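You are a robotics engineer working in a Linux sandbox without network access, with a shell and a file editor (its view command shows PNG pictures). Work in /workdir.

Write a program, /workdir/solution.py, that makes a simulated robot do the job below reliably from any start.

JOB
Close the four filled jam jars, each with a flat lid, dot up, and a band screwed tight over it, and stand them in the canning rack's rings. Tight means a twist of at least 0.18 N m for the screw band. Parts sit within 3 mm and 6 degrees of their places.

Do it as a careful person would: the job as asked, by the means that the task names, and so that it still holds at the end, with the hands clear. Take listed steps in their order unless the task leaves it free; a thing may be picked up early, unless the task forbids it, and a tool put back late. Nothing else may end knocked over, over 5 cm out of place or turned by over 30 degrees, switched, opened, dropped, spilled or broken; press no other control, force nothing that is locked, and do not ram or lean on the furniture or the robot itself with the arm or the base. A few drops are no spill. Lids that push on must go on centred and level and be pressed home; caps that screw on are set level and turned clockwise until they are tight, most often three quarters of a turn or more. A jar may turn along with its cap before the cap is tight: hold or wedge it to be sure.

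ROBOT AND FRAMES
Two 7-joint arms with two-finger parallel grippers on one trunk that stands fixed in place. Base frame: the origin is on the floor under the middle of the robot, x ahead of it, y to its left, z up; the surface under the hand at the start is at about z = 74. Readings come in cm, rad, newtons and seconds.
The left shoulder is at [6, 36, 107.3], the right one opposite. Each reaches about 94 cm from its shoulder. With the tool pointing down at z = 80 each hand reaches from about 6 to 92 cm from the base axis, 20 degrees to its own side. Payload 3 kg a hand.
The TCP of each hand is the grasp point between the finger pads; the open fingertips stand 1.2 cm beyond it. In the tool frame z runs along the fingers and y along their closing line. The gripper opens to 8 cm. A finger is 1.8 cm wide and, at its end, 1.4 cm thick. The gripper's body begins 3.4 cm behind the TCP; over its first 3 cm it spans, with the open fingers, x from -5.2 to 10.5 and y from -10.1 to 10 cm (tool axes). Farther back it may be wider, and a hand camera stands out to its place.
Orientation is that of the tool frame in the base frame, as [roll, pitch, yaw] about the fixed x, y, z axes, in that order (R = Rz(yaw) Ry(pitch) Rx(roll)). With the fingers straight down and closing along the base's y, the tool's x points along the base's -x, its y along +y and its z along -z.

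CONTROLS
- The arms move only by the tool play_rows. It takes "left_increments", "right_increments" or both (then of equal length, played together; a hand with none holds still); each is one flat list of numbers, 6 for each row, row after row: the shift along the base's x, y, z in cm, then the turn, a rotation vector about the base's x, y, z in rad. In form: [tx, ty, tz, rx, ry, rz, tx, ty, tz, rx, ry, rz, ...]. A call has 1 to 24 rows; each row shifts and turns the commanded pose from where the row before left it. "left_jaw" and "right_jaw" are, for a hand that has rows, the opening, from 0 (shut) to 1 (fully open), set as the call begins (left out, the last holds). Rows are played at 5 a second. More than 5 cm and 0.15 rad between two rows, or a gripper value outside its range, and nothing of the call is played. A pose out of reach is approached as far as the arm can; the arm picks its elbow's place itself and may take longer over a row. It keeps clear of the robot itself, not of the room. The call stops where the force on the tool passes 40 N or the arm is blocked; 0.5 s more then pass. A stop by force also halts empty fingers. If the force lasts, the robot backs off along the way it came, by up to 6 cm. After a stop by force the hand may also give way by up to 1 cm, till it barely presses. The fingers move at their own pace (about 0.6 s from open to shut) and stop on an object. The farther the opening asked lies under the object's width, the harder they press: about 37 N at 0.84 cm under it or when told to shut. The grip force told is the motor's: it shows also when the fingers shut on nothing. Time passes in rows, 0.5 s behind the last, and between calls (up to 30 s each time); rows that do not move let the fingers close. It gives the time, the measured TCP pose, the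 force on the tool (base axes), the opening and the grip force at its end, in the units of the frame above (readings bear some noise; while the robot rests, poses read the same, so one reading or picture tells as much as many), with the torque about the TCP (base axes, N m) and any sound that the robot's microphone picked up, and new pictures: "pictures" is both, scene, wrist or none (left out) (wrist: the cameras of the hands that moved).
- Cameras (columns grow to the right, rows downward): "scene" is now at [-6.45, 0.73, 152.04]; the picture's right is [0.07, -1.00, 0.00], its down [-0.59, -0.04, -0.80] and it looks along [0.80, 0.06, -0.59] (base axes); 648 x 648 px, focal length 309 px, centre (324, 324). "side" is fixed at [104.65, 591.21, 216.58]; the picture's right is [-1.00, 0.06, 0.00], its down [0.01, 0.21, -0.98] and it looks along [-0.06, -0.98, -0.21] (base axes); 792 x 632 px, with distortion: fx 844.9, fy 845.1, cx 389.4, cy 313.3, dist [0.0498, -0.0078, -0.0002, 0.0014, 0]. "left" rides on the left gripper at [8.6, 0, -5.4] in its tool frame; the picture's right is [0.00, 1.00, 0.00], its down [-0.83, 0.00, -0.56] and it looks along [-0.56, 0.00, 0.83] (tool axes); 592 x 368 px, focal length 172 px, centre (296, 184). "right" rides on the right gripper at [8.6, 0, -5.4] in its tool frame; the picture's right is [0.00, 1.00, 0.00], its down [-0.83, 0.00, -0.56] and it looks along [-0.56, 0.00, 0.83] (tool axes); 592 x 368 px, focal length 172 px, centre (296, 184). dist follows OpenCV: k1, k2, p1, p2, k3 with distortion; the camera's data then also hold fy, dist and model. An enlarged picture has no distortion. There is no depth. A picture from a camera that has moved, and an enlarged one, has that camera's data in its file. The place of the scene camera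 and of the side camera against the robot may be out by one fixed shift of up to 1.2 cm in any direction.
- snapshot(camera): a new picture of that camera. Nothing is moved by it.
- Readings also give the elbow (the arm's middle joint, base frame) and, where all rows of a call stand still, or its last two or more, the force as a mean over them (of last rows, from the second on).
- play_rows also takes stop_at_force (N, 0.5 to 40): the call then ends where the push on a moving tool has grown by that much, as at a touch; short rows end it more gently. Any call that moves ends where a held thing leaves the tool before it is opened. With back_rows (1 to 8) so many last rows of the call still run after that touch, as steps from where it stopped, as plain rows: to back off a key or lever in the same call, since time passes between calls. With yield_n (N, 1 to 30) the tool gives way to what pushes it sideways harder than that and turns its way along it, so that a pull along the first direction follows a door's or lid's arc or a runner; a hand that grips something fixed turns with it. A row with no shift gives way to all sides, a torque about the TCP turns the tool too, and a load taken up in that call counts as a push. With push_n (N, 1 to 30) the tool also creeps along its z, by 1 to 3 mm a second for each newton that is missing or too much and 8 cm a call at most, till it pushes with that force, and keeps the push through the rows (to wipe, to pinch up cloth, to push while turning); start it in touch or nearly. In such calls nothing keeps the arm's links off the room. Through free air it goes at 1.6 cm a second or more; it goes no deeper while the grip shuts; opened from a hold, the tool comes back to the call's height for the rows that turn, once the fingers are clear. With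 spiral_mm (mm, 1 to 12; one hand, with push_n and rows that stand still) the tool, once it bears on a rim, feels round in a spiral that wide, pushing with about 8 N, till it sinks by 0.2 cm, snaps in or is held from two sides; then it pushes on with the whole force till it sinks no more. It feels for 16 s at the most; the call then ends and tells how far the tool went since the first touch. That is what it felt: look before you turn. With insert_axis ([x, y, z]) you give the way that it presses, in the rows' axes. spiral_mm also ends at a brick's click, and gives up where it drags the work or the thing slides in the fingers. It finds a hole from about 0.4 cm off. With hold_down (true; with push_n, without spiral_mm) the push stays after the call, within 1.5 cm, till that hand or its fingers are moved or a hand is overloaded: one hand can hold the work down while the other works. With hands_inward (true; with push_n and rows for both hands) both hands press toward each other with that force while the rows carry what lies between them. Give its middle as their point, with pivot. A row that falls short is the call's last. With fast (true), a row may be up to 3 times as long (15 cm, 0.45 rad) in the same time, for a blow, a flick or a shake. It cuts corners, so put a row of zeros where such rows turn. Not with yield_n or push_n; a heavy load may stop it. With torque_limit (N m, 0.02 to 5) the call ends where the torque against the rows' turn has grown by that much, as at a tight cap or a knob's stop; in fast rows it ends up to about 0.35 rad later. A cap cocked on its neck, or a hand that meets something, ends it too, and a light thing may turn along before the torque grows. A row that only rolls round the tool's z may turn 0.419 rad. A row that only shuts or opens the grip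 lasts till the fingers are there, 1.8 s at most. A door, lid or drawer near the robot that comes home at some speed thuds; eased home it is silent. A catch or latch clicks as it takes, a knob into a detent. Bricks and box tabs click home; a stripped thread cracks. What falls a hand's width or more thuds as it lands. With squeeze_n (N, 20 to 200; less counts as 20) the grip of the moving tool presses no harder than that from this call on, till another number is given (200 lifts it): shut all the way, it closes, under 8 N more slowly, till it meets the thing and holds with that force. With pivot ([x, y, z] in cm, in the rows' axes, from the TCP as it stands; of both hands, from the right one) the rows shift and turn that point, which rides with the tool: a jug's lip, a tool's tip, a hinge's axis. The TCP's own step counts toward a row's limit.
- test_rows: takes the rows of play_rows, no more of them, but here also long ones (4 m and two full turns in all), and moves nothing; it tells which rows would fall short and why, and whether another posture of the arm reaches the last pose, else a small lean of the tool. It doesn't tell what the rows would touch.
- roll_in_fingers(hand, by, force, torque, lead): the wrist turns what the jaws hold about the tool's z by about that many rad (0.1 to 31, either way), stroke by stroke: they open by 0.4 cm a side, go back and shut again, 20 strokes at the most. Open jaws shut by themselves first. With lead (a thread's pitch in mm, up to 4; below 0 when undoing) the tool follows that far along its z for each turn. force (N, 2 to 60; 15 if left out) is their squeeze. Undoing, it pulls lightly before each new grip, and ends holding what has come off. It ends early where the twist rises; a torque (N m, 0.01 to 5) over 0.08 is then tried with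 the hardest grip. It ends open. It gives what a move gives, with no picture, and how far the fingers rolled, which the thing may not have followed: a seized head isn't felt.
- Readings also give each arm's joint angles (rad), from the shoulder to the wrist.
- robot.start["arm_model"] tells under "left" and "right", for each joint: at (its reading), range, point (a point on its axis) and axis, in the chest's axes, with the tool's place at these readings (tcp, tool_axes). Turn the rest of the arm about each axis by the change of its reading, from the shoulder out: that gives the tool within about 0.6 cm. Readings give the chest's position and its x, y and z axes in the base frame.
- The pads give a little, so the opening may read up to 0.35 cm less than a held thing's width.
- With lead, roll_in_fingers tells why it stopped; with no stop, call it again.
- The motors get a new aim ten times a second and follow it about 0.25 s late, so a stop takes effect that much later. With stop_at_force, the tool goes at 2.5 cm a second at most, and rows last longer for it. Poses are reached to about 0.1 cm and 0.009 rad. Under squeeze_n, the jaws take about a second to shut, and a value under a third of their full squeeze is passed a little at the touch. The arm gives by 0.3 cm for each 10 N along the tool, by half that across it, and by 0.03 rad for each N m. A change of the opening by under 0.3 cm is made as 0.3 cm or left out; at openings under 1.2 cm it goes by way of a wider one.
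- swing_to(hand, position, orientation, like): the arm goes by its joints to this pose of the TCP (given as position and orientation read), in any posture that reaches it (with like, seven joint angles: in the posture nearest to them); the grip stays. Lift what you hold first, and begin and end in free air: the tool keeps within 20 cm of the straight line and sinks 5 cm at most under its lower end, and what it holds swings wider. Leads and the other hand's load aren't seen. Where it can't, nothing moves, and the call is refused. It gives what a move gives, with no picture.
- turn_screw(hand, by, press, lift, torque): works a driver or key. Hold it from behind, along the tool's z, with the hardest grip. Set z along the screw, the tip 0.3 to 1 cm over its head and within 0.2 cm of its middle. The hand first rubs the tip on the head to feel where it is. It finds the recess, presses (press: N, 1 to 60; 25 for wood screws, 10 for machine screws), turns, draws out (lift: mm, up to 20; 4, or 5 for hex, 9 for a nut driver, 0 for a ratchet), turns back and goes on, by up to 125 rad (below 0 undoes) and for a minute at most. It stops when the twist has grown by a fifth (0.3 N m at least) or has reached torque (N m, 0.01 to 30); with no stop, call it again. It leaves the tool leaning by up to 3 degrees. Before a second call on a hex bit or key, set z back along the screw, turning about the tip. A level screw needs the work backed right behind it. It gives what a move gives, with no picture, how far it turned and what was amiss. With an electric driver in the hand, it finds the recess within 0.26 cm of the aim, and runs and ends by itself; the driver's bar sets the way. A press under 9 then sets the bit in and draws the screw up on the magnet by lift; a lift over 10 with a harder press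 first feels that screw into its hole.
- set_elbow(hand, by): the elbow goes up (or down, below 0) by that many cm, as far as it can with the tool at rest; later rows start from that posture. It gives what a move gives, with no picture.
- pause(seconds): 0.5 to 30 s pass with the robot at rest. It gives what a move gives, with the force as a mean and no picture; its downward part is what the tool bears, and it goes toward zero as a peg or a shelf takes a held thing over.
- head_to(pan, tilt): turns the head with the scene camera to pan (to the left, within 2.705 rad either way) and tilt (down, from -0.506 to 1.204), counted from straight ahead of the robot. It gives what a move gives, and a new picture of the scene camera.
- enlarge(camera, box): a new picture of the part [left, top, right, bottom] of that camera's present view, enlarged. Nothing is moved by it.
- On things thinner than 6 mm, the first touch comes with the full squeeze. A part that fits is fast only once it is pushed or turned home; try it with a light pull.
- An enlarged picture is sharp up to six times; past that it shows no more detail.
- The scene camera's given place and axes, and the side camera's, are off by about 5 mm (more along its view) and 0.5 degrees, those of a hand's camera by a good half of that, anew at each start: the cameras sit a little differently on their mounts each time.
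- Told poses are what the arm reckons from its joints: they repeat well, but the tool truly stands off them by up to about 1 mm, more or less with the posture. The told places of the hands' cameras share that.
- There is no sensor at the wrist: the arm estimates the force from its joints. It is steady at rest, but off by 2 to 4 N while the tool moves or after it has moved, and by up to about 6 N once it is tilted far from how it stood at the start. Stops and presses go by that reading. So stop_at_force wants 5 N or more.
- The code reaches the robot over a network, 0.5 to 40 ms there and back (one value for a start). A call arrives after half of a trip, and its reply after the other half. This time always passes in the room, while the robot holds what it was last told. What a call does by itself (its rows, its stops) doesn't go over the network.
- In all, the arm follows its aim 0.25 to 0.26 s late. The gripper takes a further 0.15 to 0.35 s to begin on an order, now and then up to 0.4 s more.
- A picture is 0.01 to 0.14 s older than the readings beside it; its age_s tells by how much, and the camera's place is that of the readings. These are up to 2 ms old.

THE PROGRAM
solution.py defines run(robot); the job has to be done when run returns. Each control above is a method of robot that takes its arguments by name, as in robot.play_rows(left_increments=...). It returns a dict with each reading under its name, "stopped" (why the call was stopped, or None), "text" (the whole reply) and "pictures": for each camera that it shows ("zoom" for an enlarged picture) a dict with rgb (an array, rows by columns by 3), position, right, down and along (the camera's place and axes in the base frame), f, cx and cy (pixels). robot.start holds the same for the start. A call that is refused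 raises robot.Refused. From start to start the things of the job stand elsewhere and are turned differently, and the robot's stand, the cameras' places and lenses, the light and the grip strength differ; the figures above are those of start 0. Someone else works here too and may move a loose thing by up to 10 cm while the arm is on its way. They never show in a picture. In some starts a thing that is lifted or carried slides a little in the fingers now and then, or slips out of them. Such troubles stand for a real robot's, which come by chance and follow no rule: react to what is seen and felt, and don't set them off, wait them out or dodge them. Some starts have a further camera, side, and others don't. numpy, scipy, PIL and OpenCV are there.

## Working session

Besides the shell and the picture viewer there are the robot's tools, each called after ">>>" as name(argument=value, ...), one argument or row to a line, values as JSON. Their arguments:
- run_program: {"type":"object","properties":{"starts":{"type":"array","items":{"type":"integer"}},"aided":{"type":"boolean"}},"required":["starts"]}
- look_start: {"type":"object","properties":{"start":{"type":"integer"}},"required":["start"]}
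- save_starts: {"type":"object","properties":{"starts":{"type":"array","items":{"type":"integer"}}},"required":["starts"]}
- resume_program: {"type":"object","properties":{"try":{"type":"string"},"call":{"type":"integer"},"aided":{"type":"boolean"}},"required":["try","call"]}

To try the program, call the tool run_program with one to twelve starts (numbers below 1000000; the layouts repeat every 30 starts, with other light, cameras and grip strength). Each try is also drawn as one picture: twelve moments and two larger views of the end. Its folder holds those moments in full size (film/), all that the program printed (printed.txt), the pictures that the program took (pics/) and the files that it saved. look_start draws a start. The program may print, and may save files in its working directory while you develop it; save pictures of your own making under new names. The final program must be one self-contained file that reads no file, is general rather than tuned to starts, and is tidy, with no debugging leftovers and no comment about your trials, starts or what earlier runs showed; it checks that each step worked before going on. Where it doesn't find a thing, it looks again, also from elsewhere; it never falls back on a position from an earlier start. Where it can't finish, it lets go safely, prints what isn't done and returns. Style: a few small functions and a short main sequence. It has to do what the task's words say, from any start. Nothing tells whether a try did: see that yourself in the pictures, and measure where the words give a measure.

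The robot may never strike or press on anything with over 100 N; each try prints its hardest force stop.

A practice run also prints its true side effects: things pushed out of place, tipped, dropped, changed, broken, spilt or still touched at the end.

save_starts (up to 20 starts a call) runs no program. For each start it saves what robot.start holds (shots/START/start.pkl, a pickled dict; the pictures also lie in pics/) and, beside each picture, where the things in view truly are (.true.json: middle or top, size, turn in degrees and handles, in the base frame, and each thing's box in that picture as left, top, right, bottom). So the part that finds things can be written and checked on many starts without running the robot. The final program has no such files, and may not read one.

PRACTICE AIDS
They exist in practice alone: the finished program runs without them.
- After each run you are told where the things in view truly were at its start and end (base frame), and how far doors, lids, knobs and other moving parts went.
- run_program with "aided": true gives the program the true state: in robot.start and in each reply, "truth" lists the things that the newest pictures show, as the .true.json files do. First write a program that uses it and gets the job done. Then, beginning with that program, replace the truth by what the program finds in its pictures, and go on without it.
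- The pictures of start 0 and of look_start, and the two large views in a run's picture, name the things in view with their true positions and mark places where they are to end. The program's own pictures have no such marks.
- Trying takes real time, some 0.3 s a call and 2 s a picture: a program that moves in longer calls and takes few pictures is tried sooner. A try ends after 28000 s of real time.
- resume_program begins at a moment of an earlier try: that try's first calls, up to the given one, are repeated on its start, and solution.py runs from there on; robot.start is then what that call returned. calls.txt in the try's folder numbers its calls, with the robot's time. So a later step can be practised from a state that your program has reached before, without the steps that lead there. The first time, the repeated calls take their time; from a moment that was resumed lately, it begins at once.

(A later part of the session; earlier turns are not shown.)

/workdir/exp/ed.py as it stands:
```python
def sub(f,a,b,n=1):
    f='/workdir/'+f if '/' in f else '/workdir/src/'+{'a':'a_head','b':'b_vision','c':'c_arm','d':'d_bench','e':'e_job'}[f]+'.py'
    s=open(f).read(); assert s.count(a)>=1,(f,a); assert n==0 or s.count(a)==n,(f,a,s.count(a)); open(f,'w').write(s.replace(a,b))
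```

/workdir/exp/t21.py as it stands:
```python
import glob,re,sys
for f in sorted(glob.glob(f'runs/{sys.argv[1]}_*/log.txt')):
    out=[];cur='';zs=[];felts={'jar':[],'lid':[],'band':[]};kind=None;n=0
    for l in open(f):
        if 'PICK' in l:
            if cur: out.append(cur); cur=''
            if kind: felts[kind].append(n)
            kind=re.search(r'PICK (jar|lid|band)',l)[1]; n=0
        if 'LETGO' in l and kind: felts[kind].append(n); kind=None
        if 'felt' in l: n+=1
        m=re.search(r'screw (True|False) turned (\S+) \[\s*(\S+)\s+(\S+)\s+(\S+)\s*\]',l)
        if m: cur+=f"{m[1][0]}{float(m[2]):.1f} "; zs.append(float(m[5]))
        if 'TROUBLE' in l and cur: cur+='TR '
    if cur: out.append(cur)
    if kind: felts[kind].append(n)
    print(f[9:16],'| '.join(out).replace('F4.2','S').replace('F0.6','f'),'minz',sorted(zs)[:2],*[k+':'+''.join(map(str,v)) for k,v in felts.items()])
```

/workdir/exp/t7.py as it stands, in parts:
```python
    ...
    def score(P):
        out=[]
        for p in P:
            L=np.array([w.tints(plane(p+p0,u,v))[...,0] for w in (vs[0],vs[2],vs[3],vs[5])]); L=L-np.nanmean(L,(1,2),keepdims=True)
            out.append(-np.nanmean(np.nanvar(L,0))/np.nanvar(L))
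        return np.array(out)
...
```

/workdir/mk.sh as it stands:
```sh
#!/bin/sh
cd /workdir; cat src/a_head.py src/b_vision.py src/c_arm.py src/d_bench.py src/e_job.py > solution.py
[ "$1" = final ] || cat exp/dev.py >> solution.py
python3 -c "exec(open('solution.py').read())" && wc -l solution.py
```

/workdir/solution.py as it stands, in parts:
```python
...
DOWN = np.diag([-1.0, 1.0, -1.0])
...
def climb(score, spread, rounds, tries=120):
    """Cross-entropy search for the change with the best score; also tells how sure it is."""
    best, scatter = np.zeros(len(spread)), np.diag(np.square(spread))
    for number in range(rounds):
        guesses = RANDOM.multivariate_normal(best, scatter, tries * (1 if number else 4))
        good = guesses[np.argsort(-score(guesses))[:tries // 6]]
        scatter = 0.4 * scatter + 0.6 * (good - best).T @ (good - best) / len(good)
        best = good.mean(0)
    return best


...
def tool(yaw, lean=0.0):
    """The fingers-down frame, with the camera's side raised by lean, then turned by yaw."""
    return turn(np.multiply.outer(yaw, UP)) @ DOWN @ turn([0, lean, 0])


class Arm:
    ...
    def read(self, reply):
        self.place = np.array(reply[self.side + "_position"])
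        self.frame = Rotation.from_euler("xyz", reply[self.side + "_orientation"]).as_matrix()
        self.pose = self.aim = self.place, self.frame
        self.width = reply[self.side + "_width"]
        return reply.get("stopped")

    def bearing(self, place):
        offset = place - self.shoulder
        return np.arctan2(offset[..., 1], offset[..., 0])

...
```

```bash
cd /workdir && cat src/e_job.py; python3 exp/t21.py 035 | head -60
```

```text
# ----------------------------------------------------------------- the steps

def settled(thing):
    """A thing that is seen to be nearly upright, or nearly lying, taken as quite so."""
    if abs(thing.axis[2]) < 0.2:
        return replace(thing, frame=turn(tipping(UP, unit(thing.axis * [1, 1, 0]))))
    return replace(thing, frame=np.eye(3)) if thing.tilt < 0.1 else thing


def grasp(arm, place, frame, part):
    """Comes down round a part and shuts the fingers on it."""
    arm.move(place + HOVER / 2, frame, opening=part.width + 1.4, stop_at_force=15)
    arm.move(place, frame, 0.15, stop_at_force=15)
    arm.jaws(0, squeeze_n=part.squeeze)
    if abs(arm.width - part.width) > 0.3:
        raise Trouble("the fingers missed their grip")


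def release(arm):
    arm.jaws(arm.width + 1.4)
    arm.load = None
    arm.move(arm.place + HOVER)


def draw_in(bench, arm):
    """Rights a held jar that leaned off the board and brings it in from the edge, as far as there is room."""
    axis = arm.held().axis
    frame = turn(tipping(axis, UP)) @ arm.frame
    points = np.vstack([hand_points(arm.width), arm.load.surface(16)]) @ frame.T
    places = arm.place + 1.6 * UP - np.outer([3, 4, 5, 6], unit(axis * [1, 1, 0]))
    free = np.minimum.accumulate(gaps(places[:, None] + points, bench.maps([0.75])[0])) > 0.3
    way = [(arm.place + 1.2 * UP, arm.frame)] + [(place, frame) for place in places[free][-1:]]
    for pose in way if arm.reaches(*way) else ():
        arm.move(*pose)


def pick(bench, plan):
    """Looks at a thing from two places and grips it; gives the plan as it then stands."""
    views = []
    for aside in 5, 0:
        arm, (place, frame) = plan.arm, plan.take
        bench.travel(arm, place + HOVER + aside * unit((arm.shoulder - place) * [1, 1, 0]), frame)
        thing, view = arm.locate(settled(plan.thing), ANY_WAY, views)
        views.append(view)
        if thing.tilt > 1 and (other := refit(thing.reversed(), views, ANY_WAY)).match > thing.match + 0.08:
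            thing = other
        thing, goals = bench.note(plan.thing, settled(thing)), [plan.goal]
        if not (plan := bench.plan(thing, goals)):
            arm.park()
            if not (plan := bench.plan(thing, goals)):
                raise Trouble(f"there is no room to grip a {thing.kind}")
    arm, (place, frame) = plan.arm, plan.take
    bench.travel(arm, place + HOVER, frame)
    grasp(arm, place, frame, PARTS[plan.thing.kind])
    arm.hold(plan.thing)
    arm.origin = arm.pose
    bench.things.remove(plan.thing)
    if plan.thing.kind == "jar" and 0.15 < plan.thing.tilt < 0.6:
        draw_in(bench, arm)
    return plan


def line_up(bench, plan):
    """Looks at the held thing and at the jar or ring at its goal; gives the goal and the hand's pose there."""
    arm, goal = plan.arm, plan.goal
    bench.travel(arm, *standoff(*plan.give))
    base = bench.on(goal.top, "jar") or bench.on(goal.top, "ring")
    if base:
        centre = arm.locate(base, LEVEL if base.kind == "jar" else IN_PLANE)[0].top
        bench.note(base, base.over(centre))
        goal = goal.over(centre)
    arm.hold(arm.locate(arm.held(), IN_HAND)[0])
    frame = turn(tipping(arm.held().axis, goal.axis)) @ arm.frame
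    return goal, goal.top - frame @ arm.load.top, frame


def put(bench, plan):
    """Sets the held thing down by touch; where it catches, it is lifted and tried a little to one side."""
    arm, part = plan.arm, PARTS[plan.goal.kind]
    for nudge in NUDGES:
        goal, place, frame = line_up(bench, plan)
        place = place + nudge @ frame.T * [1, 1, 0]
        bench.travel(arm, place + HOVER, frame)
        arm.move(place + 3.0 * UP, frame, 0.15, stop_at_force=15)
        arm.move(place + (part.play + 0.8) * UP, frame, 0.15, stop_at_force=15)
        touched = arm.feel(part.play + 1.5)
        seen = arm.locate(arm.held(), IN_HAND)[0]
        arm.hold(seen)
        if touched and seen.top[2] < goal.top[2] + part.play and seen.axis @ goal.axis > np.cos(part.slant):
            break
        arm.move(arm.place + HOVER)
    else:
        raise Trouble(f"a {goal.kind} did not come to rest at its height")
    release(arm)
    seen = arm.locate(goal, IN_HAND)[0]
    if np.linalg.norm(seen.middle - goal.middle) > 0.8 or seen.axis @ goal.axis < 0.99:
        raise Trouble(f"a {goal.kind} does not sit right")
    return goal


def carry(bench, things, goals_for):
    """Takes one of the things to one of its goals; gives it as it is left there, or None.

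    What lies near the rack's far side goes first, before jars stand in its way
    there, unless the hand has little room at it.
    """
    things = sorted(things, key=lambda thing: apart(thing.top, bench.rack.top + [8, 0, 0]) + 10 * bench.whim())
    plans = [plan for thing in things if (plan := bench.plan(thing, goals_for(thing)))]
    if plans:
        return bench.note(None, put(bench, pick(bench, max(plans, key=lambda plan: min(plan.score, 0)))))


def standing_places(bench, jar):
    worth = bench.spots(jar)[0]
    return [level("jar", top, match=worth[cells(top)], layers=jar.layers)
            for top in peaks(worth, 0.1, BOARD + 6.8)[:4]]


def lying_places(bench, jar):
    """Ways to lay a jar down so that it can then be taken by its neck."""
    room = np.minimum(bench.spots(jar)[1], 7) - apart(GRID, np.r_[68, jar.top[1:]]) / 8
    places = [level("jar", middle + 3.4 * axis, axis, layers=jar.layers)
              for middle in peaks(np.float32(room), 2.5, BOARD + 2.7)[:2] for axis in spokes(8)[2:7]]
    onward = standing_places(bench, jar)[:2]
    return [replace(place, match=plan.score) for place in places if (plan := bench.plan(place, onward))]


def stand(bench, jars):
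    """Gets one of the jars upright to where both hands can work on it."""
    for jar in jars:
        worth = bench.spots(jar)[0]
        if jar.tilt < 0.12 and worth[cells(jar.top)] > max(worth.max() - 0.6, 0):
            return bench.note(jar, level("jar", np.r_[jar.top[:2], BOARD + 6.8], layers=jar.layers))
    upright = partial(standing_places, bench)
    jar = carry(bench, jars, upright)
    if jar is None:
        lying = carry(bench, [jar for jar in jars if jar.tilt > 1], partial(lying_places, bench))
        jar = lying and carry(bench, [lying], upright)
    if jar is None:
        raise Trouble("no jar can be stood on a free spot")
    return jar


def cover(bench, jar, kind, rise):
    """Sets a lid or a band on the jar."""
    part = carry(bench, bench.all(kind), lambda _: [level(kind, jar.top + rise * UP)])
    if part is None:
        raise Trouble(f"there is no {kind} to be had")
    bench.things.remove(part)
    jar = bench.on(part.top, "jar")
    return bench.note(jar, replace(jar, layers=jar.layers + 1))


def nearer(bench, jar):
    """The arm that is nearer to the jar, and the yaw in the middle of its wrist's range there."""
    arm = min(bench.arms, key=lambda arm: apart(arm.shoulder, jar.top))
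    return arm, arm.angles(jar.top, DOWN)[2]


def level_lid(bench, jar):
    """Makes sure that the lid lies level; if it dips into the mouth, the fingertips move it toward the dip."""
    arm, middle = nearer(bench, jar)
    for _ in range(5):
        bench.travel(arm, jar.top + HOVER, tool(middle))
        lid = arm.locate(level("lid", jar.top + LID_RISE * UP), ANY_WAY)[0]
        if lid.tilt < PARTS["lid"].slant:
            return bench.note(jar, jar.over(lid.top))
        aside = np.arctan2(lid.axis[1], lid.axis[0]) - middle
        frame = tool(middle + (aside + np.pi / 2) % np.pi - np.pi / 2)
        place = np.r_[lid.top[:2], jar.top[2] + 1.3]
        bench.travel(arm, place + HOVER, frame)
        grasp(arm, place, frame, PARTS["lid"])
        arm.move(place + 0.4 * UP)
        arm.move(place + 3.7 * lid.axis * [1, 1, 0] + 0.3 * UP, within=0.15)
        release(arm)
    raise Trouble("a lid does not lie level")


def screw(arm, angle, count, limit):
    """Presses the band down and turns it clockwise; tells whether the twist reached the limit."""
    rows = np.vstack([np.zeros((3, 6)), np.tile([0, 0, 0, 0, 0, -angle / count], (count, 1))])
    return "torque" in (arm.play(rows, push_n=28, torque_limit=limit) or "")


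def free_band(arm, height):
    """Eases the push and opens the fingers; a band that clings to one is gripped and let go again."""
    arm.play(np.zeros((5, 6)), push_n=2)
    for _ in range(5):
        arm.jaws(7.2)
        band = arm.locate(level("band", np.r_[arm.place[:2], height]), [0.6, 0.6, 0.2, 0.02, 0.02, 0])[0]
        if abs((band.top - arm.place) @ arm.frame[:, 1]) < 0.6:
            arm.move(arm.place + HOVER)
            return band
        arm.jaws(0)
    raise Trouble("a band clings to a finger")


def tighten(bench, jar):
    """Screws the band down its whole thread, and on until it lies low and twice in a row resists the twist.

    The push keeps the jar from turning along until the band is tight. The last
    strokes are short, for the pads would creep down into the gap under the band.
    """
    arm, middle = nearer(bench, jar)
    frame, band, proofs = tool(middle + 2.4), level("band", jar.top + LOOSE_RISE * UP), 0
    for _ in range(12):
        bench.travel(arm, jar.top + HOVER, frame)
        band = arm.locate(band, [0.3, 0.3, 0.3, 0.02, 0.02, 0])[0]
        jar = bench.note(jar, jar.over(band.top))
        low = band.top[2] < jar.top[2] + TIGHT_RISE + 0.2 and band.tilt < PARTS["band"].slant
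        if low and proofs >= 2:
            return jar
        grasp(arm, band.top, frame, replace(PARTS["band"], squeeze=200))
        home = low and bench.turned >= THREAD
        proofs = proofs + 1 if home and screw(arm, 0.6, 12, TWIST) else 0
        stuck = screw(arm, 0.6, 3, 0.65) if home else screw(arm, 4.2, 20, 0.65)
        bench.turned += THREAD if stuck else 2.4 - arm.angles(*arm.pose)[1]
        band = free_band(arm, band.top[2] - 0.1)
        jar = bench.note(jar, jar.over(band.top))
    raise Trouble("a band did not get tight")


def stow(bench, jar):
    """Stands the closed jar in a free ring; the far rings are filled first."""
    rings = [ring.top for ring in bench.all("ring") if not bench.on(ring.top, "jar")]
    goals = [level("jar", top + 6.8 * UP, match=(top - bench.rack.top) @ [0.5, 0.1, 0] + 3, layers=2) for top in rings]
    if not carry(bench, [jar], lambda _: goals):
        raise Trouble("no ring can be reached")


def finish_one(bench, jars):
    """Closes and stows one of the jars; one that lay on its side is only stood up, to be looked at anew."""
    lying = [jar for jar in jars if jar.tilt > 1]
    jar = stand(bench, [jar for jar in jars if jar.layers] or jars)
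    if not all(other in bench.things for other in lying):
        return
    if jar.layers == 0:
        jar = cover(bench, jar, "lid", LID_RISE)
    if jar.layers == 1:
        bench.turned = 0
        jar = cover(bench, level_lid(bench, jar), "band", LOOSE_RISE)
    stow(bench, tighten(bench, jar))


def let_go(bench, arm):
    """Sets what the hand still holds back where it was taken, and rises clear."""
    with suppress(Trouble, arm.robot.Refused):
        if arm.load:
            arm.jaws(0)
        if arm.load and arm.width > 2:
            place, frame = arm.origin
            bench.travel(arm, place + HOVER, frame)
            arm.move(place + 3 * UP, frame, 0.2, stop_at_force=10)
            arm.feel(3.5)
    with suppress(Trouble, arm.robot.Refused):
        if arm.load or arm.place[2] < 86:
            release(arm)


def run(robot):
    bench, done = Bench(robot), []
    for _ in range(25):
        try:
            bench.survey()
            done = [jar for jar in bench.all("jar") if jar.layers == 2 and bench.on(jar.top, "ring")]
            if len(done) == 4:
                print("All four jars are closed and stand in the rack.")
                return
            finish_one(bench, [jar for jar in bench.all("jar") if jar not in done])
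            bench.doubt = 0
        except (Trouble, robot.Refused) as trouble:
            print("Looking again:", trouble)
            for arm in bench.arms:
                let_go(bench, arm)
            bench.doubt += 1
            if bench.doubt > 7:
                break
    print(f"Not done: {4 - len(done)} of the four jars are not closed or not in the rack.")
start33 S S T0.4 f T0.1 f | S S T0.2 f T0.3 f | S S T0.4 f f f T0.1 f T0.1 f | S S T0.0 f T0.1 f  minz [81.78, 81.8] jar:11111111 lid:1111 band:2111
start38 S S T0.1 f T0.4 f | S S T0.2 f T0.1 f | S S T0.0 f T0.0 f | S S T0.1 f T0.1 f  minz [81.8, 81.83] jar:11111111 lid:1111 band:1311
start39 S S T0.3 f T0.1 f | S S T0.2 f T0.1 f | S S T0.1 f T0.0 f | S T4.1 T0.1 f T0.1 f  minz [81.78, 81.8] jar:11111111 lid:1111 band:1121
start41 S S T0.1 f T0.1 f | S S T0.1 f T0.4 f | S S f f T0.5 f T0.1 f | S S T0.4 f T0.0 f  minz [81.48, 81.49] jar:11111111 lid:1111 band:2112
start52 S S T0.3 f T0.0 f | S S T0.1 f T0.1 f | S S T0.2 f T0.3 f | S S f f T0.0 f f f T0.0 f T0.1 f  minz [81.31, 81.47] jar:11111111 lid:1111 band:1112
start53 S S T0.3 f f f T0.0 f f f T0.2 f T0.1 f | S S T0.0 f T0.0 f | S S T-0.0 f T0.0 f | S S T0.2 f T0.0 f  minz [81.72, 81.73] jar:11111111 lid:1111 band:1211
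start65 S S T0.5 f T0.3 f | S S T0.2 f T0.4 f | S S T0.5 f T0.0 f | S S T0.0 f T0.2 f  minz [81.79, 81.8] jar:11111111 lid:1111 band:1112
start73 S S T0.0 f T0.1 f | T0.0 f T0.2 f | S S T0.4 f T0.1 f | S S T0.2 f T0.2 f | S S T0.5 f T0.0 f  minz [81.83, 81.84] jar:1011111111 lid:1111 band:1121
start77 S S T0.3 f T0.1 f | S S T0.2 f T0.2 f | S S f f f f T0.5 f T0.1 f | S S T0.4 f T0.2 f  minz [81.38, 81.48] jar:11111111 lid:1111 band:2112
start81 S S T0.0 f T0.1 f | S S T0.1 f T0.0 f | S S T0.0 f T0.1 f | S S T0.0 f T0.0 f  minz [81.79, 81.79] jar:11111111 lid:1111 band:4171
start83 S S T0.1 f T0.3 f | S S T0.3 f T0.0 f | S F2.7 S f f T0.5 f T0.1 f | S S T0.3 f T0.4 f  minz [81.51, 81.81] jar:11111111 lid:1111 band:1211
start85 S S T0.1 f T0.4 T0.6 | S S T0.0 f T0.3 f | S S T0.1 f T0.1 f | S S T0.0 f T0.1 f  minz [81.74, 81.75] jar:011111111 lid:1111 band:1111
```

```bash
cd /workdir && cat lg.sh; ls; ./lg.sh 035 'Looking|Not done|All four' 200 | head -40
```

```text
#!/bin/sh
# lg.sh RUN [grep pattern]
sed 's/stopped in row \([0-9]*\) (\([a-z]*\) hand): the force on the tool changed.*/FORCE row \1/; s/<run_path>.Trouble: //; s/; the commanded pose.*//' runs/$1/log.txt | grep -E "${2:-.}" | cut -c1-${3:-200}
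exp
grid.py
handgrid.py
lg.sh
mk.sh
mont.py
pics
runs
shots
show_truth.py
solution.py
src
src_bak4
src_bak5
src_bak6
src_bak7
src_bak8
start0
vsed: can't read runs/035/log.txt: No such file or directory
```

```bash
cd /workdir && ls runs | tail -16; for d in runs/035*; do echo "== $d"; grep -hE 'Looking again|Not done|All four' $d/printed.txt | cut -c1-220; done
```

```text
034_start74
034_start79
034_start87
034_start88
035_start33
035_start38
035_start39
035_start41
035_start52
035_start53
035_start65
035_start73
035_start77
035_start81
035_start83
035_start85
== runs/035_start33
All four jars are closed and stand in the rack.
== runs/035_start38
All four jars are closed and stand in the rack.
== runs/035_start39
All four jars are closed and stand in the rack.
== runs/035_start41
All four jars are closed and stand in the rack.
== runs/035_start52
All four jars are closed and stand in the rack.
== runs/035_start53
All four jars are closed and stand in the rack.
== runs/035_start65
All four jars are closed and stand in the rack.
== runs/035_start73
Looking again: the left arm was stopped: stopped in row 4 (left hand): the held thing left the 
All four jars are closed and stand in the rack.
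== runs/035_start77
All four jars are closed and stand in the rack.
== runs/035_start81
All four jars are closed and stand in the rack.
== runs/035_start83
All four jars are closed and stand in the rack.
== runs/035_start85
Looking again: a jar is not where it was
All four jars are closed and stand in the rack.
```

```bash
cd /workdir && python3 - <<'E'
exec(open('exp/ed.py').read())
sub('b', '"""Cross-entropy search for the change with the best score; also tells how sure it is."""', '"""Cross-entropy search for the change with the best score."""')
E
./mk.sh final; python3 -m pyflakes solution.py 2>&1 | head; grep -nE "open\(|truth|pickle|print\(|imwrite|save" solution.py; awk 'length>120' solution.py | wc -l; awk 'length>120 {print FILENAME": "NR": "length}' solution.py
python3 - <<'E'
import ast,re
src=open('/workdir/solution.py').read()
t=ast.parse(src)
names=[]
for n in ast.walk(t):
    if isinstance(n,(ast.FunctionDef,ast.ClassDef)): names.append(n.name)
for n in t.body:
    if isinstance(n,ast.Assign):
        for x in ast.walk(n.targets[0]):
            if isinstance(x,ast.Name): names.append(x.id)
for n in names:
    if len(re.findall(r'\b'+n+r'\b',src))<2: print('unused',n)
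E
cp solution.py exp/final_v1.py; cp -r src src_bak9
```

```text
1089 solution.py
python3.13: No module named pyflakes
1078:                print("All four jars are closed and stand in the rack.")
1083:            print("Looking again:", trouble)
1089:    print(f"Not done: {4 - len(done)} of the four jars are not closed or not in the rack.")
1
solution.py: 656: 121
unused run
```

```bash
cd /workdir && python3 - <<'E'
exec(open('exp/ed.py').read())
sub('c', '''        views = []
        for eye, frame in ((50, 24, 112), DOWN), ((75, 38, 115), tool(np.pi, 0.35)), ((75, 12, 115), tool(np.pi, 0.35)):
''', '''        views, backward = [], tool(np.pi, 0.35)
        for eye, frame in ((50, 24, 112), DOWN), ((75, 38, 115), backward), ((75, 12, 115), backward):
''')
E
./mk.sh final; awk 'length>120 {print FILENAME": "NR": "length}' solution.py; sed -n 650,665p solution.py; cp solution.py exp/final_v1.py; rm -rf src_bak9; cp -r src src_bak9; md5sum solution.py
```

```text
1089 solution.py
solution.py: 656: 121
        self.park()
        return views

    def circle(self, point, offset):
        """Four views of a point from different sides."""
        views, bearing = [], self.bearing(point)
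        for aside, lean, roll, distance in (0, 0.5, 2.9, 20), (0, 0.5, 1.3, 20), (0, 0.5, -0.3, 20), (0.5, 0.3, 1.5, 16):
            outward = bearing + aside * self.sign
            frame = turn([lean * np.sin(outward), -lean * np.cos(outward), 0]) @ tool(bearing - roll * self.sign)
            self.move(point + offset * [0.5, 0.5, 0] - distance * frame[:, 2], frame, within=4)
            views.append(self.look(point, 9.5))
        self.park()
        return views

    def park(self):
        """Rises, draws back to its own side and takes its first posture again."""
12379330bcb99d5ac122c073860c5578  solution.py
```

```bash
cd /workdir && python3 - <<'E'
exec(open('exp/ed.py').read())
sub('c', '''        views, bearing = [], self.bearing(point)
        for aside, lean, roll, distance in (0, 0.5, 2.9, 20), (0, 0.5, 1.3, 20), (0, 0.5, -0.3, 20), (0.5, 0.3, 1.5, 16):
''', '''        views, bearing = [], self.bearing(point)
        stations = (0, 0.5, 2.9, 20), (0, 0.5, 1.3, 20), (0, 0.5, -0.3, 20), (0.5, 0.3, 1.5, 16)
        for aside, lean, roll, distance in stations:
''')
E
./mk.sh final; awk 'length>120 {print FILENAME": "NR": "length}' solution.py; cp solution.py exp/final_v1.py; rm -rf src_bak9; cp -r src src_bak9; md5sum solution.py; tail -25 solution.py
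```

```text
1090 solution.py
31125980bd5a147882b04c3ad611bb0c  solution.py
            arm.feel(3.5)
    with suppress(Trouble, arm.robot.Refused):
        if arm.load or arm.place[2] < 86:
            release(arm)


def run(robot):
    bench, done = Bench(robot), []
    for _ in range(25):
        try:
            bench.survey()
            done = [jar for jar in bench.all("jar") if jar.layers == 2 and bench.on(jar.top, "ring")]
            if len(done) == 4:
                print("All four jars are closed and stand in the rack.")
                return
            finish_one(bench, [jar for jar in bench.all("jar") if jar not in done])
            bench.doubt = 0
        except (Trouble, robot.Refused) as trouble:
            print("Looking again:", trouble)
            for arm in bench.arms:
                let_go(bench, arm)
            bench.doubt += 1
            if bench.doubt > 7:
                break
    print(f"Not done: {4 - len(done)} of the four jars are not closed or not in the rack.")
```

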